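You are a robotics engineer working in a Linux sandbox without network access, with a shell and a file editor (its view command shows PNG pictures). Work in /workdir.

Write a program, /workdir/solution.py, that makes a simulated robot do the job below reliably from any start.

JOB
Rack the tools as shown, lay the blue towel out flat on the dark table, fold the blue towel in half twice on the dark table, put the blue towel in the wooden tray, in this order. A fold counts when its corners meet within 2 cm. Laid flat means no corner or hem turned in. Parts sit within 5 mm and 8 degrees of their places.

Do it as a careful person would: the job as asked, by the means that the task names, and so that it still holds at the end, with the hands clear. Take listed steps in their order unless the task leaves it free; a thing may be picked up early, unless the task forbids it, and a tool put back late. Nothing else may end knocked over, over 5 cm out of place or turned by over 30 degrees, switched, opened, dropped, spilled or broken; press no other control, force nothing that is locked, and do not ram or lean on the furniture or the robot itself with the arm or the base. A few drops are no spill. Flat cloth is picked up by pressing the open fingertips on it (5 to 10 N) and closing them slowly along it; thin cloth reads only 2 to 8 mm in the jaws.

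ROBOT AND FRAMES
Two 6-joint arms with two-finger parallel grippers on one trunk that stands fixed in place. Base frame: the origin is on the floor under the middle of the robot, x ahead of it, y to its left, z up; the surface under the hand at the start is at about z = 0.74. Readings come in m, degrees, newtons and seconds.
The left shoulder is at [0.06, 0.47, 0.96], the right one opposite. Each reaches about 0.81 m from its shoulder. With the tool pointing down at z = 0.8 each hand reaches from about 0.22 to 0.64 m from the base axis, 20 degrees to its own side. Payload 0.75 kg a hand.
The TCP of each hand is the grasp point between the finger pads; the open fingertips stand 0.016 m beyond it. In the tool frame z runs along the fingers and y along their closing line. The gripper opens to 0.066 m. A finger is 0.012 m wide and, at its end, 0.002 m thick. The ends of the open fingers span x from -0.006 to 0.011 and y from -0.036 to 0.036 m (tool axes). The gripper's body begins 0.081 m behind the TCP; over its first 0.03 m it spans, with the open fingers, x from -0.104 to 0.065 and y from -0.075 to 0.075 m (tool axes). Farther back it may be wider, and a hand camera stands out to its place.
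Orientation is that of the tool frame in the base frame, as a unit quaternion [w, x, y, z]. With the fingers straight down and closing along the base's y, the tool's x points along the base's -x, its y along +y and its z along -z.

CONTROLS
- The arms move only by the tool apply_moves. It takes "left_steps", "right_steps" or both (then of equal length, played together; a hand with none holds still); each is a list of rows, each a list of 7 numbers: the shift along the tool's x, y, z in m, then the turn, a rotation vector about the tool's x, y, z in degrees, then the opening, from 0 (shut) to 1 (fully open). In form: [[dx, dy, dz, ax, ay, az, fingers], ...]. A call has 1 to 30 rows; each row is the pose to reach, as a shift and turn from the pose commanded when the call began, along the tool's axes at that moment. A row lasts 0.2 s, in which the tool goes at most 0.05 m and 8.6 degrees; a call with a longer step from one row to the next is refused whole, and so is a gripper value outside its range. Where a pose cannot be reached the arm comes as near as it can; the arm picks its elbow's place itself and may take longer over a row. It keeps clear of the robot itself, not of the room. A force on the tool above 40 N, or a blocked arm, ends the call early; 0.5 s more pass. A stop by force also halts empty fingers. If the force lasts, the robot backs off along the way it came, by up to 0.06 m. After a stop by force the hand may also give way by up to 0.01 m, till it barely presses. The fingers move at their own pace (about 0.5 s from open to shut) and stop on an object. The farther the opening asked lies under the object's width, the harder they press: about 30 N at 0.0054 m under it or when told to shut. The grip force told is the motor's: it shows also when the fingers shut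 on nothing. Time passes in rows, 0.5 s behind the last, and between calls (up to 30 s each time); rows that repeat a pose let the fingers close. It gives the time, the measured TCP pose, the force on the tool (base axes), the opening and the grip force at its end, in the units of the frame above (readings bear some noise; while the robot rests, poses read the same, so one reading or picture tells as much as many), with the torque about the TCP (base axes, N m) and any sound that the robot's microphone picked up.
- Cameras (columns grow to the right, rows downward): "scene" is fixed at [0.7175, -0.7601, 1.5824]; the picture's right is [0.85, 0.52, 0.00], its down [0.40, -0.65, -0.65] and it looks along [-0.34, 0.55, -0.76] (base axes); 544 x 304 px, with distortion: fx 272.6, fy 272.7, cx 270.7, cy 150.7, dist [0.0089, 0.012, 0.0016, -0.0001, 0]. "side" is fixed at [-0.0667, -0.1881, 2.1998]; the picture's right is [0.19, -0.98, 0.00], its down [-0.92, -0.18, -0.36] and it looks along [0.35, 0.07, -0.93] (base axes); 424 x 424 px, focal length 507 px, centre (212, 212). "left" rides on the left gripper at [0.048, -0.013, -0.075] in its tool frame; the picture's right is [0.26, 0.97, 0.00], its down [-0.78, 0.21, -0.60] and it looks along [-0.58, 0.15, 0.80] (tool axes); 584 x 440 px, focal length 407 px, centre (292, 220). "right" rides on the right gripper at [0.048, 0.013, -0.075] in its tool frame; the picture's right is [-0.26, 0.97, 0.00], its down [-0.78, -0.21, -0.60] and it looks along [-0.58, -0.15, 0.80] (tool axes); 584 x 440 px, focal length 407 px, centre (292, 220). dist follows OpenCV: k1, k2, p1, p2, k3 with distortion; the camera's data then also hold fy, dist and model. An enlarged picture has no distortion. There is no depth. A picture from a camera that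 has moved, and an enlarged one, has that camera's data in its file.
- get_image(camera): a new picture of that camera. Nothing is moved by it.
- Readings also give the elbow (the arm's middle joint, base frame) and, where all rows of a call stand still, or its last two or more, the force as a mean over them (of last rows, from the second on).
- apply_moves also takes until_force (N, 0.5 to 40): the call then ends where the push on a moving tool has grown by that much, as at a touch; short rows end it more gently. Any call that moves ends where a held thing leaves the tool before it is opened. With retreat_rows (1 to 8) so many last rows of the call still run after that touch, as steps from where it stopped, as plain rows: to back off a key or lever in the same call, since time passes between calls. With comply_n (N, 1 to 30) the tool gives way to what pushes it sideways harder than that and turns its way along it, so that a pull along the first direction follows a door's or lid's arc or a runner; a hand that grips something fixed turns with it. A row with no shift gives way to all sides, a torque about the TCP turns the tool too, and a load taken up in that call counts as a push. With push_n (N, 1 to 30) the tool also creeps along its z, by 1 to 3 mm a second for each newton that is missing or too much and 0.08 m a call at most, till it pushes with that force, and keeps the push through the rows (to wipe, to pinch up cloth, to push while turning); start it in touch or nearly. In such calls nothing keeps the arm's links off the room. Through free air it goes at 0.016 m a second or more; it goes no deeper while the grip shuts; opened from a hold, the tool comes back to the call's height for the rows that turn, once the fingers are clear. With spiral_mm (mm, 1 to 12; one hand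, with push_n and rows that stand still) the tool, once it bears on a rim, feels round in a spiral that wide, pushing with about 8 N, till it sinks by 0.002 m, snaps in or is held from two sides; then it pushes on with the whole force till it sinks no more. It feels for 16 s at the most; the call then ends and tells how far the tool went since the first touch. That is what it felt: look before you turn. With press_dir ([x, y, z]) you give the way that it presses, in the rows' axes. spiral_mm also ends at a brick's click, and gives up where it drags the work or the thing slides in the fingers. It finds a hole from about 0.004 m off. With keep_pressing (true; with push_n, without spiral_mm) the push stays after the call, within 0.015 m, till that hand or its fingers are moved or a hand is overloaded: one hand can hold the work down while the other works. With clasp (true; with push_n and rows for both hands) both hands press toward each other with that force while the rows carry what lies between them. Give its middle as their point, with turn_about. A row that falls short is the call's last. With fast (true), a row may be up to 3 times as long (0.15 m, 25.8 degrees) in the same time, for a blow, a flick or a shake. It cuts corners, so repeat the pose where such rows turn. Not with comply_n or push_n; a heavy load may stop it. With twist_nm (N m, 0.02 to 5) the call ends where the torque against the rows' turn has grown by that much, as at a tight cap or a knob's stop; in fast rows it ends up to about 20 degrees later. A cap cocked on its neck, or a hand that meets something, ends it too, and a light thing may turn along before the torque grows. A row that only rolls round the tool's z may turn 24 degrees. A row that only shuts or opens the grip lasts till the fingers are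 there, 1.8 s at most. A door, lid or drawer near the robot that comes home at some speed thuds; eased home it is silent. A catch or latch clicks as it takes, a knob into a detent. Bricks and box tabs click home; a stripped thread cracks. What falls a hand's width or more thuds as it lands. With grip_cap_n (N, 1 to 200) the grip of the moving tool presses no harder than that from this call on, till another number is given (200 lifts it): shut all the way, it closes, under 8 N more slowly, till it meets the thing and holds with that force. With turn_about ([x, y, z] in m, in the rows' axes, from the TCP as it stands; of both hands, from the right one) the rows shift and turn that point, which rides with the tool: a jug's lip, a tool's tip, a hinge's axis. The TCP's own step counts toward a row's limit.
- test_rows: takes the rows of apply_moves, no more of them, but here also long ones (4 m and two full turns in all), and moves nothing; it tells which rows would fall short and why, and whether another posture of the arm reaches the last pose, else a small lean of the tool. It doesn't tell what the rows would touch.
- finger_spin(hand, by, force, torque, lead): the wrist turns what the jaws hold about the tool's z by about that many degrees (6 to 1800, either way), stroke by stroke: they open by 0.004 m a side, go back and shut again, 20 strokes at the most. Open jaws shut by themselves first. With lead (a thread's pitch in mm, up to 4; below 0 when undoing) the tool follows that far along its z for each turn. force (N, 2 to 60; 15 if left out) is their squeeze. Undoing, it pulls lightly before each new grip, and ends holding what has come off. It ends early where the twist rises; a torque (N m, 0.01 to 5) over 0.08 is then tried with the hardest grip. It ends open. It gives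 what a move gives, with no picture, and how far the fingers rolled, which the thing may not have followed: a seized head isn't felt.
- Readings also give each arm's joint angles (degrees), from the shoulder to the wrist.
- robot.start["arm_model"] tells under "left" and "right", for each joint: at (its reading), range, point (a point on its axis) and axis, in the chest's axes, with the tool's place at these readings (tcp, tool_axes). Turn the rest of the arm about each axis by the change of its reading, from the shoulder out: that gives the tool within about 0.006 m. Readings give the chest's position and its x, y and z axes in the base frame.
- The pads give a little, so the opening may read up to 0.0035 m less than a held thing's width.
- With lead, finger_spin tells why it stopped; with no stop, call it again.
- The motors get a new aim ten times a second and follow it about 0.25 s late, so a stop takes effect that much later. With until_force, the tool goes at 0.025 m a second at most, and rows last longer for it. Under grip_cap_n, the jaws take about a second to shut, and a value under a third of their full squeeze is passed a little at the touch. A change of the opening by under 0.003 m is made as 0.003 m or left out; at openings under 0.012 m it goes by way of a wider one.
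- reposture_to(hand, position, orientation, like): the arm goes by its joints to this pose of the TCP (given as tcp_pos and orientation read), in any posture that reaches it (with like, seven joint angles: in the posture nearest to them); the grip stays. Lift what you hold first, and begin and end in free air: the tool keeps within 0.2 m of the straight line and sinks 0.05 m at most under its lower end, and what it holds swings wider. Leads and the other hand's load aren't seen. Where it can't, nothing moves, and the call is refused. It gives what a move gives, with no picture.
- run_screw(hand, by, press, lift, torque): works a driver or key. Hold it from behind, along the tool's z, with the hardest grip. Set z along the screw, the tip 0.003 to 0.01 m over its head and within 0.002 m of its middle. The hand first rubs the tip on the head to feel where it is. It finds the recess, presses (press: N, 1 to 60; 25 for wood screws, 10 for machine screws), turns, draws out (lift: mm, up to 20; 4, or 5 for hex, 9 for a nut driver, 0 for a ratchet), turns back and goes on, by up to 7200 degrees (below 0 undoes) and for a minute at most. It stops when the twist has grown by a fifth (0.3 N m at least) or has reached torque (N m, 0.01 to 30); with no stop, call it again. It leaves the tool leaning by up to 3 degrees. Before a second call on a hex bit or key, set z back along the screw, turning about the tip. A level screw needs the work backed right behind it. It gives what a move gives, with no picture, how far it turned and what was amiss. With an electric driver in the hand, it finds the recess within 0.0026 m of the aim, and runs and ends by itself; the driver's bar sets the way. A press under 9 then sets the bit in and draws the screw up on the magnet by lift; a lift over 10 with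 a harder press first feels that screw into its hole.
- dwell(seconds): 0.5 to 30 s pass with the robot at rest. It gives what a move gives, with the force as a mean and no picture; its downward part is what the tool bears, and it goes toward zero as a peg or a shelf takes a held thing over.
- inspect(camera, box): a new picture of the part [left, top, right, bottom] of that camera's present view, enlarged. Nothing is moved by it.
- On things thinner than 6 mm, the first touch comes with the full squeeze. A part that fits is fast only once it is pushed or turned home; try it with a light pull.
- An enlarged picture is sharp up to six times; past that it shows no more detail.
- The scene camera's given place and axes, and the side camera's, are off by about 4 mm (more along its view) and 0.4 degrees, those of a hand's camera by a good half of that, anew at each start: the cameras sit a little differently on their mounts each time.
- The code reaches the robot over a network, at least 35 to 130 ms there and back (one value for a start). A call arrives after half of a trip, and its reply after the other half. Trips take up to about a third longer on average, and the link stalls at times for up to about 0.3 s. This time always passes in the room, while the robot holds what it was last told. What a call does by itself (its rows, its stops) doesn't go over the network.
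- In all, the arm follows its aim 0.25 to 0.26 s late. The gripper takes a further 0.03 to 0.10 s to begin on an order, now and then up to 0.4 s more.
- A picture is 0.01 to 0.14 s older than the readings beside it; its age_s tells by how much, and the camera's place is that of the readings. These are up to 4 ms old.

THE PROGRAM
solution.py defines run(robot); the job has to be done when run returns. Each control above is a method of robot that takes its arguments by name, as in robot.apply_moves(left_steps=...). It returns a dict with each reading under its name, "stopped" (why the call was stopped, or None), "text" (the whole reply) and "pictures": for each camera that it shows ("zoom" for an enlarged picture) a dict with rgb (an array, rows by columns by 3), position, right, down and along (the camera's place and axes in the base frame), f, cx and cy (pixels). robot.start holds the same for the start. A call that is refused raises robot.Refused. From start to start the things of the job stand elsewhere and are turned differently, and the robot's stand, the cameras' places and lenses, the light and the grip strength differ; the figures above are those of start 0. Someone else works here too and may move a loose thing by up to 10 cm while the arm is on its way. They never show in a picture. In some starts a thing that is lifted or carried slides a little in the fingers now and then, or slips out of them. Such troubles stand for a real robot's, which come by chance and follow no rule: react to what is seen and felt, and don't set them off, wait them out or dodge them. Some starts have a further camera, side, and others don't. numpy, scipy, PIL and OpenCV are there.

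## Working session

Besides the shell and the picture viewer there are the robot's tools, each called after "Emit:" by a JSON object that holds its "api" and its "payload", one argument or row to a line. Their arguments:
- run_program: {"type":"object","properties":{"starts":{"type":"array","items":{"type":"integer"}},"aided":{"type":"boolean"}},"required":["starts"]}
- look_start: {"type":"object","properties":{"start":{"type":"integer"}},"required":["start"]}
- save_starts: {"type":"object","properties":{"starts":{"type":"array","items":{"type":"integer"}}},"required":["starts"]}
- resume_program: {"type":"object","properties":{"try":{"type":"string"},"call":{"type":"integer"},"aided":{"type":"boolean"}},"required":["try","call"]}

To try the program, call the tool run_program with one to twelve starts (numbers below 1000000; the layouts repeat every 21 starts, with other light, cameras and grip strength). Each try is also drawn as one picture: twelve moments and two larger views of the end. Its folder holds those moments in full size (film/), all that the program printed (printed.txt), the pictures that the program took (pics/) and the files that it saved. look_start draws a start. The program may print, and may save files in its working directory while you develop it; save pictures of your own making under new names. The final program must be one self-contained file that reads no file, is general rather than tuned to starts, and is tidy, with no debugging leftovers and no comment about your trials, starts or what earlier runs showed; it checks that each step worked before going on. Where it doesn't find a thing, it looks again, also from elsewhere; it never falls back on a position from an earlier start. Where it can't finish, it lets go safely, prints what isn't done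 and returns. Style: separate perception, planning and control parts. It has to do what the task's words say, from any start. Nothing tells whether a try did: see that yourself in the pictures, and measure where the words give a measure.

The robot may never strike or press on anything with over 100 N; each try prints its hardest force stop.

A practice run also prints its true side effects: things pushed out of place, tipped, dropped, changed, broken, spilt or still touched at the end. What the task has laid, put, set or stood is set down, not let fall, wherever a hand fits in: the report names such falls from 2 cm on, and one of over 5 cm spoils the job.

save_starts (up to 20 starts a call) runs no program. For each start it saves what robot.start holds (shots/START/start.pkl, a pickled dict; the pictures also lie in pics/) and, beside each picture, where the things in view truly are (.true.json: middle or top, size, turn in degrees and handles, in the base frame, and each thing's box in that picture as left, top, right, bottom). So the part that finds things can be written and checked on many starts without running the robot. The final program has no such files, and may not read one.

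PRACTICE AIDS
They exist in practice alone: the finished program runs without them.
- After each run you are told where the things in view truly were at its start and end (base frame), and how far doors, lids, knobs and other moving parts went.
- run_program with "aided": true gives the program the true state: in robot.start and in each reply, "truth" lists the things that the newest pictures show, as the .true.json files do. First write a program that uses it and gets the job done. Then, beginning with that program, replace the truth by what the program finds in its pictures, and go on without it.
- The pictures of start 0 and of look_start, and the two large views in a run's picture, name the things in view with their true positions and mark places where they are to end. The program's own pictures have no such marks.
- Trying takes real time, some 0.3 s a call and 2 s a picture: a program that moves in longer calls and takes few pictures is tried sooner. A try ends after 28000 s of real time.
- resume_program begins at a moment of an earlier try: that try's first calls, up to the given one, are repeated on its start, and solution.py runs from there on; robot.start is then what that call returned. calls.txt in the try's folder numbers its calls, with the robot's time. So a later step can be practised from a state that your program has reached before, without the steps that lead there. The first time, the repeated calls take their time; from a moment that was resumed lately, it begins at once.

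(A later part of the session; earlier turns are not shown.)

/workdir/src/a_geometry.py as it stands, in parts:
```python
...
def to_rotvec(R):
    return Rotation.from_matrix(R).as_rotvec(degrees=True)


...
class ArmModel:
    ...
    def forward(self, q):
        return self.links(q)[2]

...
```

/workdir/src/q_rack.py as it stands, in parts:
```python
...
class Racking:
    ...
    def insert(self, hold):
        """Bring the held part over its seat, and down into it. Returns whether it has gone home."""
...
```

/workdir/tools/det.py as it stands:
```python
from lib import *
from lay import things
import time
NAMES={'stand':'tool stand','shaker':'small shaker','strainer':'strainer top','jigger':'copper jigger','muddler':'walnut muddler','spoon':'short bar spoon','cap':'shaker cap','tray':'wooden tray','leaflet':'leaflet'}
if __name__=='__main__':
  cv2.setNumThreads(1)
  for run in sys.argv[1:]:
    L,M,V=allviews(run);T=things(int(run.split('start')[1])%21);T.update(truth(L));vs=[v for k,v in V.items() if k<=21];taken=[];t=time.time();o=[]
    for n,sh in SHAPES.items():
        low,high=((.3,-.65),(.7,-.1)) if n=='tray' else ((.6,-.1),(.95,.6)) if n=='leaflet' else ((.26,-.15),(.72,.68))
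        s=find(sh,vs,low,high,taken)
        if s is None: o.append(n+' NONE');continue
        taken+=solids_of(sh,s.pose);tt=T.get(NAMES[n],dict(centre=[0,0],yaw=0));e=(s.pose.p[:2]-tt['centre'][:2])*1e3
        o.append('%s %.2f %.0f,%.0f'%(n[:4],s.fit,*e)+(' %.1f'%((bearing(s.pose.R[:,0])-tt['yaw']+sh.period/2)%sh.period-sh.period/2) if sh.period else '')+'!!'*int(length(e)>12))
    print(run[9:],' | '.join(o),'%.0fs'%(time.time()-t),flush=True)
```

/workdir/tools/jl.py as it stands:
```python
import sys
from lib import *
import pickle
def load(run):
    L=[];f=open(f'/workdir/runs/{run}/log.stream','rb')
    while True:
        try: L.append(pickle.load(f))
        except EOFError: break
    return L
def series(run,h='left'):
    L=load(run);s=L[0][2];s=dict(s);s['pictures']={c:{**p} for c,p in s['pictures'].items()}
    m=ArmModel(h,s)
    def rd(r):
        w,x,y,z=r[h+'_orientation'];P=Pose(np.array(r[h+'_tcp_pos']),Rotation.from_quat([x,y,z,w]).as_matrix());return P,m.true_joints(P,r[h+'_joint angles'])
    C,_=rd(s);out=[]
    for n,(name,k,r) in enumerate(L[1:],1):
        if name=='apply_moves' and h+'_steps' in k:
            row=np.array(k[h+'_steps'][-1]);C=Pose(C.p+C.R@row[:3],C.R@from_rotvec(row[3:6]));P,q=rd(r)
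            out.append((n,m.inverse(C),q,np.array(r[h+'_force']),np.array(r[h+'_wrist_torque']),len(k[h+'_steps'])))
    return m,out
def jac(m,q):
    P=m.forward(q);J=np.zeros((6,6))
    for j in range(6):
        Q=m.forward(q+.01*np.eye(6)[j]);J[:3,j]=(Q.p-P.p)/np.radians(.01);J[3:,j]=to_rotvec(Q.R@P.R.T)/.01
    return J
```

Emit:
{"api": "run_program", "payload": {
  "starts": [2,4,7,11,20,9,15,18],
  "aided": true
}}

```text
start 2: the program ran to its end; ended at 127 s after 108 calls; force stops 0; side effects: ts cap is still touched; picture: runs/037_start2/film.png
truly, at the start (base frame, m): tool stand middle [0.589, 0.249, 0.766], turned -113.0 degrees; small shaker middle [0.44, 0.304, 0.789], turned 135.0 degrees; copper jigger middle [0.466, 0.459, 0.776], turned -173.0 degrees; walnut muddler middle [0.35, 0.191, 0.816], turned -20.0 degrees; short bar spoon middle [0.299, 0.247, 0.757], turned -93.0 degrees; strainer top middle [0.508, 0.047, 0.764], turned 6.0 degrees; shaker cap middle [0.437, 0.157, 0.751], turned 110.0 degrees; blue towel middle [0.65, -0.391, 0.762], its own corners [[0.666, -0.456, 0.746], [0.742, -0.375, 0.741], [0.663, -0.345, 0.794], [0.563, -0.472, 0.741]], 20% lying open; dark table top [0.63, -0.1, 0.74], turned -90.0 degrees; wooden tray top [0.381, -0.457, 0.746], turned -86.0 degrees; spoon rest middle [0.299, 0.252, 0.748], turned -93.0 degrees; wooden tray middle [0.381, -0.457, 0.755], turned -86.0 degrees
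truly, at the end (base frame, m): tool stand middle [0.589, 0.249, 0.766], turned -113.0 degrees; small shaker middle [0.623, 0.302, 0.797], turned -160.0 degrees; copper jigger middle [0.466, 0.459, 0.776], turned -173.0 degrees; walnut muddler middle [0.35, 0.191, 0.816], turned -20.0 degrees; short bar spoon middle [0.299, 0.247, 0.757], turned -93.0 degrees; strainer top middle [0.623, 0.302, 0.862], turned 31.0 degrees; shaker cap middle [0.436, 0.158, 0.792], turned 109.0 degrees; blue towel middle [0.65, -0.391, 0.762], its own corners [[0.666, -0.456, 0.746], [0.742, -0.375, 0.741], [0.663, -0.345, 0.794], [0.563, -0.472, 0.741]], 20% lying open; dark table top [0.63, -0.1, 0.74], turned -90.0 degrees; wooden tray top [0.381, -0.457, 0.746], turned -86.0 degrees; spoon rest middle [0.299, 0.252, 0.748], turned -93.0 degrees; wooden tray middle [0.381, -0.457, 0.755], turned -86.0 degrees; leaflet middle [0.844, 0.204, 0.873], turned -90.0 degrees
wall 227 cpu 24

start 4: the program ran to its end; ended at 198 s after 187 calls; force stops 0; side effects: ts jigger is still touched; picture: runs/037_start4/film.png
truly, at the start (base frame, m): tool stand middle [0.583, 0.441, 0.766], turned 70.0 degrees; small shaker middle [0.453, 0.499, 0.789], turned -90.0 degrees; copper jigger middle [0.37, 0.49, 0.776], turned -103.0 degrees; walnut muddler middle [0.312, 0.558, 0.816], turned -27.0 degrees; short bar spoon middle [0.292, 0.31, 0.757], turned -90.0 degrees; strainer top middle [0.447, 0.381, 0.764], turned 92.0 degrees; shaker cap middle [0.551, 0.163, 0.751], turned 43.0 degrees; blue towel middle [0.629, -0.228, 0.762], its own corners [[0.642, -0.298, 0.748], [0.732, -0.254, 0.741], [0.711, -0.175, 0.741], [0.541, -0.28, 0.741]], 20% lying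 open; dark table top [0.63, 0.05, 0.74], turned -90.0 degrees; wooden tray top [0.367, -0.27, 0.746], turned -90.0 degrees; spoon rest middle [0.292, 0.315, 0.748], turned -90.0 degrees; wooden tray middle [0.367, -0.27, 0.755], turned -90.0 degrees
truly, at the end (base frame, m): tool stand middle [0.583, 0.441, 0.766], turned 70.0 degrees; small shaker middle [0.549, 0.388, 0.797], turned 160.0 degrees; copper jigger middle [0.574, 0.453, 0.848], turned 146.0 degrees; walnut muddler middle [0.312, 0.558, 0.816], turned -27.0 degrees; short bar spoon middle [0.292, 0.31, 0.757], turned -90.0 degrees; strainer top middle [0.549, 0.388, 0.862], turned 92.0 degrees; shaker cap middle [0.549, 0.388, 0.884], turned 61.0 degrees; blue towel middle [0.629, -0.228, 0.762], its own corners [[0.642, -0.298, 0.748], [0.732, -0.254, 0.741], [0.711, -0.175, 0.741], [0.541, -0.28, 0.741]], 20% lying open; dark table top [0.63, 0.05, 0.74], turned -90.0 degrees; wooden tray top [0.367, -0.27, 0.746], turned -90.0 degrees; leaflet middle [0.851, 0.39, 0.873], turned -84.0 degrees; spoon rest middle [0.292, 0.315, 0.748], turned -90.0 degrees; wooden tray middle [0.367, -0.27, 0.755], turned -90.0 degrees
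wall 361 cpu 31

start 7: the program ran to its end; ended at 48 s after 29 calls; force stops 0; side effects: none; picture: runs/037_start7/film.png
truly, at the start (base frame, m): tool stand middle [0.589, 0.232, 0.766], turned 106.0 degrees; small shaker middle [0.436, 0.151, 0.789], turned -167.0 degrees; copper jigger middle [0.566, 0.514, 0.776], turned 152.0 degrees; walnut muddler middle [0.513, 0.417, 0.816], turned 57.0 degrees; short bar spoon middle [0.293, 0.318, 0.757], turned -91.0 degrees; strainer top middle [0.452, 0.247, 0.764], turned -67.0 degrees; shaker cap middle [0.357, 0.331, 0.751], turned 112.0 degrees; blue towel middle [0.653, -0.302, 0.76], its own corners [[0.707, -0.349, 0.742], [0.746, -0.25, 0.752], [0.662, -0.241, 0.781], [0.595, -0.405, 0.741]], 19% lying open; dark table top [0.63, 0.0, 0.74], turned -90.0 degrees; wooden tray top [0.38, -0.399, 0.746], turned -94.0 degrees; wooden tray middle [0.38, -0.399, 0.755], turned -94.0 degrees
truly, at the end (base frame, m): tool stand middle [0.589, 0.232, 0.766], turned 106.0 degrees; small shaker middle [0.436, 0.151, 0.789], turned -167.0 degrees; copper jigger middle [0.566, 0.514, 0.776], turned 152.0 degrees; walnut muddler middle [0.513, 0.417, 0.816], turned 57.0 degrees; short bar spoon middle [0.293, 0.318, 0.757], turned -91.0 degrees; strainer top middle [0.452, 0.247, 0.764], turned -67.0 degrees; shaker cap middle [0.357, 0.331, 0.751], turned 112.0 degrees; blue towel middle [0.653, -0.302, 0.76], its own corners [[0.707, -0.349, 0.742], [0.746, -0.25, 0.752], [0.662, -0.241, 0.781], [0.595, -0.405, 0.741]], 19% lying open; dark table top [0.63, 0.0, 0.74], turned -90.0 degrees; wooden tray top [0.38, -0.399, 0.746], turned -94.0 degrees; wooden tray middle [0.38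, -0.399, 0.755], turned -94.0 degrees; spoon rest middle [0.293, 0.323, 0.748], turned -91.0 degrees
wall 130 cpu 21

start 11: the program ran to its end; ended at 59 s after 41 calls; force stops 0; side effects: ts tin is still touched; picture: runs/037_start11/film.png
truly, at the start (base frame, m): tool stand middle [0.63, 0.256, 0.766], turned -86.0 degrees; small shaker middle [0.442, 0.313, 0.789], turned -179.0 degrees; copper jigger middle [0.428, 0.407, 0.776], turned 2.0 degrees; walnut muddler middle [0.371, 0.3, 0.816], turned -21.0 degrees; short bar spoon middle [0.306, 0.135, 0.757], turned -79.0 degrees; strainer top middle [0.561, 0.088, 0.764], turned -101.0 degrees; shaker cap middle [0.399, -0.039, 0.751], turned -79.0 degrees; blue towel middle [0.638, -0.424, 0.759], its own corners [[0.643, -0.479, 0.746], [0.736, -0.419, 0.742], [0.699, -0.394, 0.811], [0.582, -0.48, 0.741]], 21% lying open; dark table top [0.63, -0.1, 0.74], turned -90.0 degrees; wooden tray top [0.382, -0.433, 0.746], turned -91.0 degrees; spoon rest middle [0.305, 0.14, 0.748], turned -79.0 degrees; wooden tray middle [0.382, -0.433, 0.755], turned -91.0 degrees
truly, at the end (base frame, m): tool stand middle [0.63, 0.256, 0.766], turned -86.0 degrees; small shaker middle [0.439, 0.311, 0.818], turned -177.0 degrees; copper jigger middle [0.428, 0.407, 0.776], turned 2.0 degrees; walnut muddler middle [0.371, 0.3, 0.816], turned -21.0 degrees; short bar spoon middle [0.306, 0.135, 0.757], turned -79.0 degrees; strainer top middle [0.561, 0.088, 0.764], turned -101.0 degrees; shaker cap middle [0.399, -0.039, 0.751], turned -79.0 degrees; blue towel middle [0.638, -0.424, 0.759], its own corners [[0.643, -0.479, 0.746], [0.736, -0.419, 0.742], [0.699, -0.394, 0.811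], [0.582, -0.48, 0.741]], 21% lying open; dark table top [0.63, -0.1, 0.74], turned -90.0 degrees; wooden tray top [0.382, -0.433, 0.746], turned -91.0 degrees; spoon rest middle [0.305, 0.14, 0.748], turned -79.0 degrees; wooden tray middle [0.382, -0.433, 0.755], turned -91.0 degrees; leaflet middle [0.831, 0.234, 0.873], turned -82.0 degrees
wall 142 cpu 22

start 20: the program ran to its end; ended at 258 s after 244 calls; force stops 0; side effects: ts spoon is still touched; picture: runs/037_start20/film.png
truly, at the start (base frame, m): tool stand middle [0.569, 0.347, 0.766], turned -171.0 degrees; small shaker middle [0.508, 0.536, 0.789], turned -36.0 degrees; copper jigger middle [0.378, 0.14, 0.776], turned -75.0 degrees; walnut muddler middle [0.37, 0.255, 0.816], turned -172.0 degrees; short bar spoon middle [0.299, 0.321, 0.757], turned -95.0 degrees; strainer top middle [0.39, 0.436, 0.764], turned -120.0 degrees; shaker cap middle [0.475, 0.107, 0.751], turned -107.0 degrees; blue towel middle [0.619, -0.326, 0.76], its own corners [[0.639, -0.394, 0.744], [0.725, -0.347, 0.741], [0.67, -0.313, 0.788], [0.501, -0.377, 0.741]], 22% lying open; dark table top [0.63, 0.0, 0.74], turned -90.0 degrees; wooden tray top [0.381, -0.374, 0.746], turned -93.0 degrees; spoon rest middle [0.299, 0.326, 0.748], turned -95.0 degrees; wooden tray middle [0.381, -0.374, 0.755], turned -93.0 degrees
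truly, at the end (base frame, m): tool stand middle [0.569, 0.347, 0.766], turned -171.0 degrees; small shaker middle [0.634, 0.346, 0.797], turned -25.0 degrees; copper jigger middle [0.56, 0.332, 0.784], turned -63.0 degrees; walnut muddler middle [0.501, 0.325, 0.824], turned -163.0 degrees; short bar spoon middle [0.56, 0.383, 0.817], turned -171.0 degrees; strainer top middle [0.634, 0.346, 0.862], turned -123.0 degrees; shaker cap middle [0.634, 0.346, 0.884], turned -75.0 degrees; blue towel middle [0.619, -0.326, 0.76], its own corners [[0.639, -0.394, 0.744], [0.725, -0.347, 0.741], [0.67, -0.313, 0.788], [0.501, -0.377, 0.741]], 22% lying open; dark table top [0.63, 0.0, 0.74], turned -90.0 degrees; wooden tray top [0.381, -0.374, 0.746], turned -93.0 degrees; spoon rest middle [0.299, 0.326, 0.748], turned -95.0 degrees; leaflet middle [0.871, 0.263, 0.873], turned -90.0 degrees; wooden tray middle [0.381, -0.374, 0.755], turned -93.0 degrees
wall 435 cpu 27

start 9: the program ran to its end; ended at 212 s after 184 calls; force stops 0; side effects: ts jigger is still touched; picture: runs/037_start9/film.png
truly, at the start (base frame, m): tool stand middle [0.594, 0.215, 0.766], turned -107.0 degrees; small shaker middle [0.544, 0.421, 0.789], turned 145.0 degrees; copper jigger middle [0.365, 0.193, 0.776], turned 9.0 degrees; walnut muddler middle [0.461, 0.314, 0.816], turned -104.0 degrees; short bar spoon middle [0.296, 0.205, 0.757], turned -82.0 degrees; strainer top middle [0.457, 0.226, 0.764], turned -102.0 degrees; shaker cap middle [0.336, -0.023, 0.751], turned 153.0 degrees; blue towel middle [0.634, -0.429, 0.76], its own corners [[0.648, -0.495, 0.742], [0.737, -0.445, 0.741], [0.675, -0.381, 0.802], [0.505, -0.492, 0.741]], 22%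 lying open; dark table top [0.63, -0.1, 0.74], turned -90.0 degrees; wooden tray top [0.381, -0.477, 0.746], turned -86.0 degrees; wooden tray middle [0.381, -0.477, 0.755], turned -86.0 degrees; spoon rest middle [0.295, 0.209, 0.748], turned -82.0 degrees
truly, at the end (base frame, m): tool stand middle [0.594, 0.217, 0.766], turned -107.0 degrees; small shaker middle [0.518, 0.258, 0.79], turned 133.0 degrees; copper jigger middle [0.601, 0.202, 0.849], turned 80.0 degrees; walnut muddler middle [0.461, 0.314, 0.816], turned -104.0 degrees; short bar spoon middle [0.296, 0.205, 0.757], turned -82.0 degrees; strainer top middle [0.627, 0.273, 0.796], turned -133.0 degrees; shaker cap middle [0.712, 0.158, 0.751], turned -144.0 degrees; blue towel middle [0.634, -0.429, 0.76], its own corners [[0.648, -0.495, 0.742], [0.737, -0.445, 0.741], [0.675, -0.381, 0.802], [0.505, -0.492, 0.741]], 22% lying open; dark table top [0.63, -0.1, 0.74], turned -90.0 degrees; wooden tray top [0.381, -0.477, 0.746], turned -86.0 degrees; leaflet middle [0.843, 0.16, 0.873], turned -97.0 degrees; wooden tray middle [0.381, -0.477, 0.755], turned -86.0 degrees
wall 363 cpu 27

start 15: the program ran to its end; ended at 189 s after 177 calls; force stops 0; side effects: ts muddler is still touched; picture: runs/037_start15/film.png
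truly, at the start (base frame, m): tool stand middle [0.568, 0.32, 0.766], turned -88.0 degrees; small shaker middle [0.455, 0.571, 0.789], turned -44.0 degrees; copper jigger middle [0.354, 0.108, 0.776], turned 26.0 degrees; walnut muddler middle [0.433, 0.401, 0.816], turned 165.0 degrees; short bar spoon middle [0.298, 0.319, 0.757], turned -83.0 degrees; strainer top middle [0.431, 0.331, 0.764], turned -97.0 degrees; shaker cap middle [0.414, 0.212, 0.751], turned 77.0 degrees; blue towel middle [0.651, -0.332, 0.759], its own corners [[0.69, -0.393, 0.748], [0.754, -0.353, 0.741], [0.717, -0.361, 0.783], [0.508, -0.387, 0.741]], 27% lying open; dark table top [0.63, 0.0, 0.74], turned -90.0 degrees; wooden tray top [0.378, -0.327, 0.746], turned -87.0 degrees; wooden tray middle [0.378, -0.327, 0.755], turned -87.0 degrees; spoon rest middle [0.297, 0.324, 0.748], turned -83.0 degrees
truly, at the end (base frame, m): tool stand middle [0.568, 0.32, 0.766], turned -88.0 degrees; small shaker middle [0.577, 0.382, 0.797], turned 50.0 degrees; copper jigger middle [0.582, 0.309, 0.784], turned 117.0 degrees; walnut muddler middle [0.434, 0.4, 0.86], turned 165.0 degrees; short bar spoon middle [0.298, 0.319, 0.757], turned -83.0 degrees; strainer top middle [0.577, 0.382, 0.862], turned -154.0 degrees; shaker cap middle [0.577, 0.382, 0.884], turned 97.0 degrees; blue towel middle [0.651, -0.332, 0.759], its own corners [[0.69, -0.393, 0.748], [0.754, -0.353, 0.741], [0.717, -0.361, 0.783], [0.508, -0.387, 0.741]], 27% lying open; dark table top [0.63, 0.0, 0.74], turned -90.0 degrees; wooden tray top [0.378, -0.327, 0.746], turned -87.0 degrees; spoon rest middle [0.297, 0.324, 0.748], turned -83.0 degrees; wooden tray middle [0.378, -0.327, 0.755], turned -87.0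 degrees; leaflet middle [0.836, 0.308, 0.873], turned -84.0 degrees
wall 316 cpu 26

start 18: the program ran to its end; ended at 186 s after 178 calls; force stops 0; side effects: ts jigger is still touched; picture: runs/037_start18/film.png
truly, at the start (base frame, m): tool stand middle [0.559, 0.438, 0.766], turned -72.0 degrees; small shaker middle [0.523, 0.185, 0.789], turned -18.0 degrees; copper jigger middle [0.375, 0.421, 0.776], turned 101.0 degrees; walnut muddler middle [0.41, 0.535, 0.816], turned 24.0 degrees; short bar spoon middle [0.318, 0.263, 0.757], turned -82.0 degrees; strainer top middle [0.417, 0.233, 0.764], turned 6.0 degrees; shaker cap middle [0.339, 0.529, 0.751], turned -34.0 degrees; blue towel middle [0.632, -0.368, 0.76], its own corners [[0.662, -0.415, 0.741], [0.733, -0.332, 0.741], [0.726, -0.373, 0.766], [0.528, -0.458, 0.741]], 25% lying open; dark table top [0.63, 0.0, 0.74], turned -90.0 degrees; wooden tray top [0.39, -0.36, 0.746], turned -90.0 degrees; spoon rest middle [0.317, 0.268, 0.748], turned -82.0 degrees; wooden tray middle [0.39, -0.36, 0.755], turned -90.0 degrees
truly, at the end (base frame, m): tool stand middle [0.557, 0.437, 0.766], turned -74.0 degrees; small shaker middle [0.551, 0.499, 0.797], turned 89.0 degrees; copper jigger middle [0.566, 0.433, 0.844], turned -153.0 degrees; walnut muddler middle [0.41, 0.535, 0.816], turned 24.0 degrees; short bar spoon middle [0.318, 0.263, 0.757], turned -82.0 degrees; strainer top middle [0.551, 0.499, 0.862], turned 38.0 degrees; shaker cap middle [0.551, 0.499, 0.884], turned 14.0 degrees; blue towel middle [0.632, -0.368, 0.76], its own corners [[0.662, -0.415, 0.741], [0.733, -0.332, 0.741], [0.726, -0.373, 0.766], [0.528, -0.458, 0.741]], 25% lying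 open; dark table top [0.63, 0.0, 0.74], turned -90.0 degrees; wooden tray top [0.39, -0.36, 0.746], turned -90.0 degrees; leaflet middle [0.796, 0.251, 0.873], turned -103.0 degrees; spoon rest middle [0.317, 0.268, 0.748], turned -82.0 degrees; wooden tray middle [0.39, -0.36, 0.755], turned -90.0 degrees
wall 345 cpu 26
```

```bash
cd /workdir && cat > tools/r.sh <<'E'
#!/bin/bash
# r.sh run [grep -v pattern]
grep -v -E "seek|matches${2:+|$2}" /workdir/runs/$1/o.txt | sed -E 's/ +/ /g; s/\[ /[/g; s/ \]/]/g; s/([0-9]\.[0-9]{3})[0-9]+/\1/g; s/\. / /g; s/\.\]/]/g; s/^\[([0-9]+) [0-9]+s\]/\1/; s/est-true/e/; s/-0 /0 /g; s/0\.([0-9])/.\1/g' | cut -c1-${W:-150}
E
chmod +x tools/r.sh; for s in 2 4 7 11 20 9 15 18; do echo "== $s"; tools/r.sh 037_start$s | grep -E "wall|FAIL|SLIP|NOT|missing|Error"; done; tools/r.sh 037_start15 | head -90
```

```text
== 2
27 wall .634
27 missing []
106 FAIL cap Trouble('the left arm finds no free way') [' File "solution.py", line 1128, in route']
== 4
27 wall .754
31 missing []
152 NOT HOME
168 NOT HOME
184 NOT HOME
185 FAIL jigger Trouble('the jigger does not go into its place') [' File "solution.py", line 1875, in rack']
== 7
27 wall .73
27 missing []
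27 FAIL shaker Trouble('the shaker cannot be brought to its place') [' File "solution.py", line 1864, in rack']
== 11
27 wall .642
27 missing []
39 FAIL shaker Trouble('the left arm finds no free way') [' File "solution.py", line 1128, in route']
== 20
27 wall .734
27 missing []
212 NOT HOME
226 NOT HOME
241 NOT HOME
242 FAIL spoon Trouble('the spoon does not go into its place') [' File "solution.py", line 1875, in rack']
== 9
27 wall .638
27 missing []
61 SLIP ~~~~~~~~~~^^^^^^^^^^^^^^^^^^^^^^^^^^^^^^^^^^^ .053 {'name': 'strainer top', 'centre': [.457, .226, .764], 'size': [.065, .065, .048], 'yaw': -
151 NOT HOME
166 NOT HOME
181 NOT HOME
182 FAIL jigger Trouble('the jigger does not go into its place') [' File "solution.py", line 1875, in rack']
== 15
27 wall .73
27 missing []
175 FAIL muddler Trouble('the left arm finds no free way') [' File "solution.py", line 1128, in route']
== 18
27 wall .738
27 missing []
147 NOT HOME
161 NOT HOME
175 NOT HOME
176 FAIL jigger Trouble('the jigger does not go into its place') [' File "solution.py", line 1875, in rack']
27 wall .73
27 missing []
27 == RACK shaker left 15.0 75.0 .0 tilt 0
29 sight shaker 1.22 [-.043 -.582 0]
31 sight shaker 1.21 [.268 .003 0]
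32 miss [.1 -1.6 -.3] [-.1 0 .4] F [0 0 2] 
33 miss [.5 -.5 -0] [.3 -.2 -.3] F [0 0 2] 
34 miss [.1 -1.6 .5] [-.3 .3 -.1] F [1 -1 2] 
37 gripped .056 fit .98 [.1 0 .6] e [8.3 -3.7 0] tilt .0/0
39 held .91 [0 0 -0] [0 0 0] e [8.3 -3.7 0] tilt .0/0
41 held 1.01 [-.1 0 -0] [0 0 0] e [8 -4.2 -.2] tilt .7/1
41 stand .80 [1.3 -.4 0] e [7.8 -4.1 .5] tilt .0/0
43 held 1.12 [.1 0 -0] [-.1 0 -0] e [8.2 -4.6 .3] tilt .3/0
43 stand .87 [.9 -1 0] e [7.4 -4.7 .5] tilt .0/0
44 miss [-.7 -.5 -.3] [-.1 -.1 -.2] F [2 0 0] 
45 miss [-.6 -.6 -.9] [0 .2 .3] F [-7 1 -1] 
46 miss [-.5 -.6 -1.2] [-.1 .1 -0] F [2 -1 1] 
47 miss [.3 .8 -.7] [-.1 -.1 -0] F [-5 2 -0] 
48 miss [.4 .9 .3] [-.1 -.1 -0] F [-4 1 -1] 
49 above [-1.6 .2] foot .776 tilt 0
50 miss [.9 -.8 22.3] [.4 0 -0] F [-3 0 1] push 0
51 miss [-.4 -2.2 19.8] [-.3 .1 -.2] F [1 0 1] push 2
52 miss [0 1 14.2] [.1 -.1 -.2] F [0 0 2] push 2
53 miss [-.7 .1 9.5] [-.2 .1 0] F [-2 0 0] push 2
54 miss [.2 .9 5.2] [.2 -.2 0] F [0 0 0] push 2
55 miss [0 .1 -.2] [.1 .1 .2] F [0 0 4] push 2
56 miss [1.5 -.9 -1] [-.2 -.5 -.2] F [2 -1 12] push 5
57 miss [1 -.7 -1.1] [-.3 -.4 -.3] F [-1 1 11] push 9
58 miss [1 -.5 -1.2] [-.3 -.2 0] F [-4 1 1] eased
59 in -1.2 False [.4 .2] foot .748 tilt 0
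62 check 1.01 [2 0 0] e [8.5 -5.4 0] tilt .0/0 SEAT [-.6 1.2] foot .748 tilt 0
62 == RACK strainer left 45.0 75.0 1.0 tilt 6
64 sight strainer .8 [.466 -1.034 0]
66 sight strainer .73 [.023 -.348 0]
67 miss [-1.1 0 .1] [.1 .1 .1] F [1 0 2] 
68 miss [.5 -.1 -.1] [0 .1 0] F [1 -1 3] 
69 miss [.5 1.2 1] [.1 .1 0] F [1 0 2] 
72 gripped .029 fit .66 [.1 0 2.7] e [7.4 -3.6 0] tilt .0/0
74 held .65 [0 0 0] [0 0 0] e [8.1 -4.2 .3] tilt .0/0
76 held .77 [0 0 .1] [.2 -.4 -0] e [8.2 -5.2 -.8] tilt 1.1/1
76 stand 1.34 [-1.4 1.2 0] e [6 -3.5 .5] tilt .0/0
78 held .77 [0 0 0] [0 0 -0] e [8 -4.8 -.2] tilt .1/1
78 stand 1.32 [0 -.1 0] e [6 -3.5 .5] tilt .0/0
79 miss [-.3 -.5 -.6] [.4 .3 0] F [0 0 1] 
80 miss [.9 -2.1 .8] [-.4 -.1 -.1] F [2 0 2] 
81 miss [-.8 .8 -3.6] [.2 0 .1] F [3 0 1] 
82 miss [.5 .1 1.9] [-.2 .1 .1] F [-8 2 -0] 
83 above [-1 0] foot .852 tilt 1/0
84 miss [-.1 1.5 9] [.4 -.2 -.1] F [2 0 0] push 0
85 miss [.8 -1.2 7.8] [-.4 -.2 0] F [-1 0 5] push 3
86 miss [1 -.8 7.6] [-.2 -.3 .1] F [-2 1 11] push 7
87 miss [-.2 -.3 6] [-.1 .1 -.1] F [-4 1 15] push 10
88 miss [-.1 -.3 5.8] [-.1 .1 -.1] F [1 -1 19] push 14
89 miss [.2 -1.5 5.7] [0 0 .1] F [-2 0 24] push 17
90 miss [-.8 -4.4 4.9] [-.4 .1 -.1] F [0 -2 27] push 21
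91 ! {'heard': 'snap'}
91 miss [-2.7 -.3 -1.7] [.3 .8 -.7] F [4 -2 26] push 20
92 miss [-2.5 -.9 -1.6] [.6 1 -.4] F [-6 -1 3] eased
93 in -1.6 True [0 0] foot .838 tilt 1/1
96 check .58 [-2.7 -1.3 0] e [6.6 -4.5 0] tilt .0/0 SEAT [.4 -.8] foot .838 tilt 0
96 == RACK cap left -37.5 75.0 .0 tilt 0
98 sight cap 1.03 [-.325 -.467 0]
100 sight cap 1.02 [-.023 .126 0]
101 miss [-.7 -.7 -.6] [.1 .2 .2] F [0 0 2] 
102 miss [.3 -.1 -.9] [0 0 -.5] F [1 -2 1] 
103 miss [.4 .4 1.9] [0 -.1 -.4] F [1 -1 3] 
106 gripped .034 fit 1.01 [-.6 0 .2] e [5 -3.2 -.6] tilt .0/0
108 held .95 [-.1 0 .2] [0 0 -0] e [5.3 -3.7 -.6] tilt .6/1
110 held .87 [-.9 0 .1] [-.4 -1.5 0] e [6.2 -4 -1.2] tilt 1.7/2
110 stand 1.49 [.1 .1 0] e [6.1 -3.5 .5] tilt .0/0
112 held .94 [.1 0 -.2] [.1 .2 0] e [6.4 -4.8 -.1] tilt .8/1
112 stand 1.42 [.2 -.2 0] e [6.4 -3.7 .5] tilt .0/0
113 miss [-.8 -1 -3.7] [.2 .3 -.2] F [11 -2 0] 
114 miss [-.6 -1.4 -.4] [.1 .2 -.1] F [10 -1 0] 
115 miss [-.2 -.9 1.3] [-.1 .1 .1] F [9 -1 -0] 
116 miss [.5 2.2 -1.2] [.1 -.4 -0] F [10 -1 1] 
117 miss [.1 .8 3.1] [-.1 -.2 -0] F [-8 1 -2] 
118 above [1 0] foot .892 tilt 1/0
119 miss [.6 -1.6 16.6] [-.1 -.3 -.1] F [-2 1 2] push 2
120 miss [-.8 -.2 11.1] [-.1 -.1 .1] F [0 0 2] push 1
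121 miss [-.9 -.1 5.1] [0 .5 .1] F [-3 0 2] push 0
122 miss [.5 .1 .4] [0 -.4 -.3] F [3 0 6] push 1
123 miss [.8 .1 .4] [0 -.4 -.1] F [-2 0 7] push 5
124 ! {'heard': 'snap'}
124 miss [-.3 .2 -1] [.2 .1 .2] F [-4 1 11] push 8
125 miss [0 0 -.9] [.2 .1 .4] F [-5 1 2] eased
126 in -.9 True [1 0] foot .872 tilt 0/0
129 check .98 [.2 -.1 0] e [7.2 -4.7 -.1] tilt .0/0 SEAT [.4 -.8] foot .872 tilt 0
129 == RACK jigger left -52.5 15.0 1.1 tilt 12
131 sight jigger .87 [-.406 -.148 0]
```

```bash
cd /workdir && cat > /tmp/b.py <<'E'
import sys;sys.path.insert(0,'/workdir/tools')
from jl import *
np.set_printoptions(precision=2,suppress=True,linewidth=200)
for run in ('037_start15',):
    L=load(run);last=None
    for c,(n,k,r) in enumerate(L):
        if 'left_tcp_pos' not in r: continue
        p=np.array(r['left_tcp_pos']);s=k.get('left_steps')
        if last is not None and (n!='apply_moves' or (s is not None and np.abs(np.array(s)[:,:6]).max()<1e-6)) and c>27 and c<110: print(c,n,(p-last)*1e3,end=' | ')
        last=p
print()
print(L[50][2]['text'])
# noise in staircases: residual autocorrelation
R=[]
for run in ('036_start0','036_start7','036_start20'):
  m,o=series(run)
  for a in (0,92):
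    d=np.array([np.append((m.forward(q).p-m.forward(c).p)*1e3,to_rotvec(m.forward(q).R@m.forward(c).R.T)) for n,c,q,F,T,k in o[a+12:a+19]]);R.append(d-d.mean(0))
R=np.array(R);print('sd',R.std((0,1)),'ac',(R[:,1:]*R[:,:-1]).mean((0,1))/R.var((0,1)))
E
python3 /tmp/b.py
```

```text
35 apply_moves [-0.4  0.7 -0.8] | 36 apply_moves [-0.1  0.1 -0.1] | 60 apply_moves [-0.1  0.   0.1] | 70 apply_moves [-0.5  0.5 -1.2] | 71 apply_moves [-0.1 -0.9 -0.2] | 94 apply_moves [1.3 5.9 0. ] | 104 apply_moves [ 0.1  0.4 -0.6] | 105 apply_moves [ 0.2 -0.3 -0.3] | 
t: 69.6
left_tcp_pos: [0.5789, 0.3819, 0.8637]
left_orientation: [0.001, 0.783, -0.622, -0.019]
left_force: [-2.9, 0.2, 0.7]
left_wrist_torque: [-0.05, -0.1, 0.0]
left_gripper_width: 0.0568
left_finger_force: 29.3
left_joint angles: [9.9, 41.7, 0.0, 64.0, -0.9, 76.2, 113.2]
left_elbow: [0.3, 0.428, 1.1441]
right_tcp_pos: [0.3378, -0.5257, 1.0613]
right_orientation: [-0.108, -0.668, 0.73, -0.096]
right_force: [1.4, 0.2, 0.2]
right_wrist_torque: [0.0, -0.01, -0.04]
right_gripper_width: 0.066
right_finger_force: 0.1
right_joint angles: [0.3, -14.2, 0.0, 106.6, -16.5, 89.5, -84.3]
right_elbow: [0.0441, -0.4701, 1.2648]
left joints allow a turn about the tool's z of: [280.0, -60.0]
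chest position: [0.0002, -0.0002, 0.96]
chest axes: [[1.0, 0.0, 0.0], [0.0, 1.0, 0.0], [0.0, 0.0, 1.0]]
sd [0.29 0.54 0.53 0.12 0.1  0.12] ac [-0.2   0.29  0.26 -0.03  0.15 -0.01]
```

```bash
cd /workdir && tools/r.sh 037_start4 | sed -n '/RACK jigger/,$p' | head -48; for s in 9 18; do echo; tools/r.sh 037_start$s "miss" | sed -n '/RACK jigger/,$p' | head -14; done;  tools/r.sh 037_start20  | sed -n '/RACK spoon/,$p' | head -30
```

```text
127 == RACK jigger left .0 -22.5 1.1 tilt 18
129 sight jigger .86 [.853 -.101 0]
131 sight jigger 1.03 [-.175 .091 0]
132 miss [-1.3 -.5 -.1] [0 0 -.1] F [2 0 2] 
133 miss [.3 0 .3] [.1 0 0] F [1 0 2] 
134 miss [-.1 0 .2] [.1 -.2 .1] F [0 -2 3] 
137 gripped .037 fit 1.01 [.3 0 -.6] e [2 -2.7 .5] tilt .0/0
139 held 1.07 [0 0 0] [0 0 0] e [2.3 -2.9 -.7] tilt .3/0
141 held 1.06 [0 0 -.1] [.1 0 0] e [3.5 -.8 -.8] tilt 1.0/1
141 stand 1.13 [1.2 .7 0] e [3.6 -2 .5] tilt .0/0
143 held 1.08 [.3 0 -.5] [1.4 1.4 -0] e [3.2 .3 .5] tilt 2.0/1
143 stand 1.10 [.1 .1 0] e [3.7 -1.9 .5] tilt .0/0
144 miss [0 -2.6 -3] [-.1 .1 -.3] F [8 -2 -2] 
145 miss [.1 .5 1.1] [.2 0 -.1] F [1 0 -2] 
146 above [-.9 -1.6] foot .779 tilt 2
147 miss [.3 -.7 28.9] [-.4 -.1 .1] F [2 0 2] push 1
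148 miss [.6 1.1 24] [.1 -.1 .1] F [2 0 1] push 2
149 miss [.6 2.1 22.7] [.2 -.3 -.1] F [0 0 9] push 4
150 miss [.5 1.9 22.6] [.3 -.4 .1] F [-3 2 11] push 8
151 miss [.5 1.9 22.6] [0 -.3 .4] F [-2 1 4] eased
152 in 22.6 False [0 -1.2] foot .770 tilt 3
152 NOT HOME
155 held .94 [-.3 0 .1] [-1.8 -1.4 0] e [3.3 -1.5 .2] tilt 2.8/3
155 stand 1.08 [.2 0 0] e [3.9 -1.9 .5] tilt .0/0
157 held 1.00 [.3 0 -.6] [2.1 1.2 -0] e [2.8 .3 .6] tilt 2.0/1
157 stand .69 [.9 .3 0] e [4.8 -1.6 .5] tilt .0/0
158 miss [-.4 -2.5 -3.4] [0 .3 .1] F [8 -2 -2] 
159 miss [-.1 .8 -.5] [.2 .1 -.2] F [6 -1 -1] 
160 miss [-.4 1 .1] [-.2 -.2 .2] F [1 0 0] 
161 miss [1.1 1.3 3.5] [0 -.2 .2] F [-7 2 1] 
162 miss [.3 0 .5] [.1 -.1 -.2] F [1 0 2] 
163 above [-1.5 -2.9] foot .774 tilt 3
164 miss [.5 -.6 23.8] [0 -.1 -.4] F [1 0 4] push 1
165 miss [.8 .8 23.1] [.1 -.3 .1] F [-2 0 8] push 4
166 miss [.9 1.3 22.9] [0 -.5 .4] F [-3 1 12] push 8
167 miss [.9 1.3 23] [.1 -.4 .4] F [-5 2 3] eased
168 in 23.0 False [-1.5 -2.9] foot .769 tilt 4
168 NOT HOME
171 held 1.00 [-.4 0 .5] [-2.3 -2.3 0] e [3.8 -1.2 -.5] tilt 4.0/4
171 stand .79 [.6 .6 0] e [4.6 -1.3 .5] tilt .0/0
173 held .97 [.2 0 -.4] [2.2 .6 -0] e [3.2 -.5 .4] tilt 2.1/1
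173 stand .71 [1 .5 0] e [5 -1.4 .5] tilt .0/0
174 miss [-1.5 -2.9 -3.1] [-.1 .4 .1] F [8 -2 -3] 
175 miss [-.5 .8 .6] [.2 .2 -.2] F [4 -1 -2] 
176 miss [.9 -.4 1.3] [-.3 -.5 .1] F [2 1 2] 
177 miss [.6 .7 .8] [.1 -.2 -.4] F [-5 2 0] 
178 miss [0 .6 .4] [.1 -.1 .4] F [-4 1 0] 
179 above [-.9 -1.6] foot .774 tilt 3

126 == RACK jigger left -45.0 135.0 1.4 tilt 18
128 sight jigger .96 [-.027 -.247 0]
130 sight jigger .96 [-.630 .350 0]
136 gripped .039 fit .82 [.5 0 .3] e [-7.2 1.6 -.5] tilt .0/1
138 held .84 [0 0 -.2] [.7 -.6 0] e [-6.7 1.3 -.4] tilt .5/1
140 held .78 [-.6 0 .2] [0 1 -0] e [-7.6 .4 1.2] tilt 1.8/1
140 stand .63 [-.2 3.5 0] e [-5.9 2.8 .5] tilt .0/0
142 held .80 [-.9 0 .9] [-.5 .3 0] e [-6.2 1.3 .8] tilt .4/1
142 stand .65 [-.2 3.3 0] e [-5.9 2.6 .5] tilt .0/0
146 above [1.6 1.6] foot .776 tilt 1
151 in 31.7 False [4.2 3.4] foot .779 tilt 1
151 NOT HOME
154 held .78 [.1 0 -.3] [.3 1.2 0] e [-7.1 .4 .8] tilt 2.3/2
154 stand .63 [-.1 3.5 0] e [-5.8 2.8 .5] tilt .0/0

121 == RACK jigger left -7.5 15.0 1.1 tilt 12
123 sight jigger .99 [-.482 -.485 0]
125 sight jigger 1.1 [-.082 .175 0]
131 gripped .038 fit 1.28 [-.4 0 .6] e [-7.2 2.9 -.5] tilt .0/1
133 held 1.22 [0 0 -0] [.1 -.2 0] e [-7.4 2.8 .1] tilt .4/1
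135 held 1.17 [0 0 -.1] [0 0 0] e [-6.1 3.2 .3] tilt 1.2/2
135 stand 1.07 [.3 -.6 0] e [-5.9 3.2 .5] tilt .0/0
137 held 1.11 [0 0 0] [0 0 -0] e [-5.6 3.7 .2] tilt .2/1
137 stand .71 [-.6 .8 0] e [-6.5 4 .5] tilt .0/0
141 above [-.1 -1.2] foot .775 tilt 2
147 in 19.3 False [-3.3 2] foot .765 tilt 9
147 NOT HOME
150 held 1.01 [0 0 -1] [1.3 7.8 -0] e [-5.7 3.5 .5] tilt 8.4/9
150 stand .73 [-2 -1.5 0] e [-5.9 2.7 .5] tilt .0/0
187 == RACK spoon left .0 .0 3.1 tilt 0
189 sight spoon .88 [.538 1.507 0]
191 sight spoon .82 [-.409 -.019 0]
192 miss [-.8 .6 -.7] [.4 .1 .4] F [1 0 2] 
193 miss [.2 -1.1 -.4] [-.1 .2 -.1] F [2 -1 2] 
194 miss [1 -.1 .4] [-.2 -.1 -.1] F [1 0 3] 
197 gripped .004 fit .46 [-.5 0 .5] e [-4.5 1.3 -.5] tilt .0/0
199 held .57 [.7 0 .6] [-2 1.8 -0] e [-5.1 1 -.6] tilt 3.0/0
201 held .57 [.2 0 -1.9] [-1.7 -3.5 -0] e [-2.5 -2.3 .3] tilt 25.2/21
201 stand .00 [0 0 0] e [-5.2 -2 .5] tilt .0/0
203 held .63 [-1.5 0 1.1] [-3.7 2.9 -0] e [-1.4 -1.6 -.8] tilt 27.7/20
203 stand .00 [0 0 0] e [-5.2 -2 .5] tilt .0/0
204 miss [-1.1 .1 -5.2] [.2 1 .1] F [9 -3 -3] 
205 miss [.1 .4 .9] [0 -.3 .1] F [9 -3 -3] 
206 above [3.3 -1] foot .790 tilt 17 yaw 0
207 miss [1.1 -.8 15.5] [-.4 -.7 .1] F [-8 2 1] push 3
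208 miss [-1.3 .4 9.3] [0 .4 .2] F [-8 3 0] push 2
209 miss [-.4 1.1 8.5] [.2 .2 .3] F [-3 2 7] push 5
210 miss [.1 1.1 8.2] [.3 0 -0] F [-2 1 13] push 9
211 miss [1.9 1.3 8.1] [-.1 -.4 -.4] F [2 1 7] eased
212 in 8.1 False [2.1 -1.8] foot .781 tilt 17 yaw 0
212 NOT HOME
215 held .60 [.2 0 -.5] [-2.3 -1 -0] e [-1 -1.8 .3] tilt 26.2/17
215 stand .00 [0 0 0] e [-5.2 -2 .5] tilt .0/0
217 held .53 [-.2 0 -1.4] [.4 -2.9 -0] e [-.6 -2 1.1] tilt 23.7/14
217 stand .00 [0 0 0] e [-5.2 -2 .5] tilt .0/0
218 miss [-.4 .8 .5] [-.2 -.2 -.2] F [-7 2 0] 
219 miss [1 .6 .4] [.4 0 .1] F [-8 2 1] 
220 miss [-.8 -.1 -.7] [0 .2 .1] F [7 -1 -0] 
221 above [4.2 -1.1] foot .784 tilt 15 yaw 1
```

```bash
cd /workdir && grep seek runs/037_start7/o.txt | cut -c1-100; tools/r.sh 037_start9 | sed -n '/RACK shaker/,/RACK cap/p' | head -70; cat tools/pl.py
```

```text
[27 27s] seek stand (np.float64(1.59), array([0.5871, 0.2271, 0.74  ]))
[27 27s] seek shaker (np.float64(1.04), array([0.4343, 0.1488, 0.74  ]))
[27 27s] seek strainer (np.float64(0.86), array([0.4514, 0.2438, 0.74  ]))
[27 27s] seek jigger (np.float64(0.92), array([0.5677, 0.5091, 0.74  ]))
[27 27s] seek muddler (np.float64(1.12), array([0.5145, 0.4129, 0.74  ]))
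[27 27s] seek spoon (np.float64(0.87), array([0.2933, 0.3188, 0.74  ]))
[27 27s] seek cap (np.float64(1.07), array([0.3576, 0.3294, 0.74  ]))
[27 27s] seek leaflet (np.float64(1.11), array([0.6624, 0.2138, 0.74  ]))
[27 27s] seek tray (np.float64(1.19), array([ 0.372 , -0.4014,  0.74  ]))
27 == RACK shaker left -7.5 9.0 .3 tilt 6
29 sight shaker .95 [-.824 .823 0]
31 sight shaker .65 [.351 .392 0]
32 miss [-.4 -.2 .5] [0 0 -.1] F [0 -1 2] 
33 miss [.8 -1.5 -.4] [0 0 -0] F [1 0 2] 
34 miss [-.7 -1.1 .2] [-.2 -.1 -.1] F [2 0 2] 
37 gripped .057 fit .82 [.8 0 -2.4] e [-6.5 -.1 0] tilt .0/1
39 held .71 [.1 0 -.1] [.1 -.3 0] e [-6.9 .2 .2] tilt .3/1
41 held .88 [.7 0 -.1] [.4 -5.5 -0] e [8.4 -5.6 13.1] tilt 4.6/6
41 stand .09 [.8 .5 0] e [-4.9 1.8 .5] tilt .0/0
43 held .81 [-.2 0 0] [0 .1 0] e [2.5 -3.5 1] tilt 1.0/0
43 stand .63 [5.4 -2.3 0] e [-.3 -1 .5] tilt .0/0
44 miss [4.4 -1.5 13.5] [-.5 -1.7 -.1] F [-2 1 2] 
45 miss [-1.1 -.7 -13.5] [0 .7 -.2] F [0 0 -1] 
46 miss [-3.5 1.3 -11.4] [.6 1.3 -.1] F [14 -5 -2] 
47 miss [.3 -1.4 1.1] [-.2 -.4 .1] F [4 -2 -0] 
48 miss [-1.9 .7 -13.3] [.4 .9 -.2] F [12 -5 -2] 
49 above [-1.3 0] foot .761 tilt 3
50 miss [.7 -.1 1.1] [.2 0 .3] F [11 -5 -2] push 1
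51 miss [-1.2 -.7 3.1] [-.2 .4 -.2] F [2 0 -3] push 0
52 miss [-.5 .3 -.6] [.1 .1 -.2] F [12 -4 0] push 1
53 miss [-.2 .5 -.3] [0 -.2 -.1] F [-11 2 -1] push 5
54 miss [.6 .4 -1.1] [.1 -.1 .1] F [-13 5 6] push 9
55 miss [3.2 -.6 -1.1] [0 -.7 .2] F [10 -4 3] eased
56 in -1.1 False [0 2.5] foot .748 tilt 1
59 check .86 [.9 .4 0] e [-5.8 .3 0] tilt .0/0 SEAT [.3 1.6] foot .748 tilt 0
59 == RACK strainer left 22.5 9.0 1.0 tilt 12
61 sight strainer .3 [-.776 .199 0]
61 SLIP ~~~~~~~~~~^^^^^^^^^^^^^^^^^^^^^^^^^^^^^^^^^^^ .053 {'name': 'strainer top', 'centre': [.457, .226, .764], 'size': [.065, .065, .048], 'yaw': -
65 == RACK strainer left 15.0 9.0 .9 tilt 12
67 sight strainer .65 [-.940 .760 0]
69 sight strainer .64 [.125 -.072 0]
70 miss [-1.3 -.6 .3] [-.2 -.1 -.2] F [1 0 2] 
71 miss [-1.6 1.9 -2.7] [.7 .3 .1] F [-2 1 2] 
72 miss [-.1 -1.2 .3] [-.3 .2 .3] F [0 0 1] 
75 gripped .029 fit .36 [-.7 0 1.2] e [-7.8 .6 0] tilt .0/0
77 held .37 [-2.4 0 1.9] [1.2 -2.1 -0] e [-4 .3 -1.4] tilt 2.3/0
79 held .46 [1.2 0 -.5] [-1.1 3.7 0] e [-6.6 0 -.4] tilt 4.0/2
79 stand .72 [.6 2.3 0] e [-5.1 1.6 .5] tilt .0/0
81 held .49 [.1 0 -.2] [0 -.3 -0] e [-6.3 -.1 .7] tilt .2/1
81 stand .66 [0 .8 0] e [-5.7 0 .5] tilt .0/0
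82 miss [1.3 -1.4 6.2] [-.2 -.7 .3] F [-7 4 -2] 
83 miss [-1.9 -.2 -.4] [.1 .1 -.2] F [0 0 2] 
84 miss [.7 -.5 -.6] [-.2 -.1 .1] F [-5 1 -0] 
85 miss [-1.4 1 -2.3] [.2 .5 .1] F [2 -1 1] 
86 miss [-1 .9 -1] [.3 .4 .1] F [4 -3 -0] 
87 above [107 15] foot .847 tilt 1/47
88 miss [1.9 -.5 8.9] [-.1 -.5 -.5] F [1 -1 2] push 3
89 miss [-2.1 .5 .9] [.1 .9 -0] F [-3 1 0] push 1
90 miss [.9 1 -4.2] [.2 -.1 .1] F [0 0 1] push 1
91 miss [1 .9 -7.5] [.2 -.1 .1] F [3 -1 1] eased
92 in -7.5 False [109 15] foot .829 tilt 2/47
95 check .06 [6.5 -5.4 0] e [-1.3 -6 66] tilt .0/0 SEAT [-1.2 3.2] foot .772 tilt 0
95 == RACK cap left -6.0 9.0 .6 tilt 12
from det import *
from fake import *
L,M,V=allviews('033_start2')
class R: start=start_of(L)
LEAF={0:(.742,.242,-87),1:(.824,.369,-101),2:(.844,.204,-90),3:(.829,.329,-91),4:(.851,.39,-84),5:(.831,.361,-87),6:(.804,.252,-88),7:(.857,.196,-96),8:(.83,.352,-81),9:(.843,.16,-97),10:(.829,.253,-87),11:(.831,.234,-82)}
for s in range(21):
    T=things(s);T.update(things(s+21) if s<19 else {});b=Body(R);t=T['dark tableT'];b.room.wall_y=t['top'][1]+.74
    P={n:standing(T[k]['centre'],T[k]['yaw']) for n,k in NAMES.items() if k in T}
    if s in LEAF: P['leaflet']=standing(LEAF[s][:2],LEAF[s][2])
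    for n,p in P.items(): b.room.solids[n]=solids_of(SHAPES[n],p)
    o=[]
    for n in PARTS:
        seat=seat_of(n,P);m=plan_move(b.planners,n,P[n],seat)
        if m:
            pl=b.planners[m.hand];q=[pl.model.inverse(tool_for(n,p,m.held,sp)) for p,sp in((P[n],m.pick_spin),(seat,m.place_spin))]
            o.append('%s%s t%.0f q6 %.0f,%.0f g%.0f c%.1f'%(n[:2],'*'*(m.hand=='right'),np.degrees(np.arcsin(-m.held.R[0,2])),q[0][5],q[1][5],1e3*pl.clearance(q[1],opening_for(n,.004),below(n),True,False),m.cost)+(' lean %d,%d'%(m.pick_spin,m.place_spin) if n=='spoon' else ''))
        else: o.append(n+' NONE')
        P[n]=seat;b.room.solids[n]=solids_of(SHAPES[n],seat)
    print(s,' | '.join(o),'wall %.2f %.2f'%(b.room.wall_y,max(t['centre'][1] for t in T.values() if 'centre' in t)))
```

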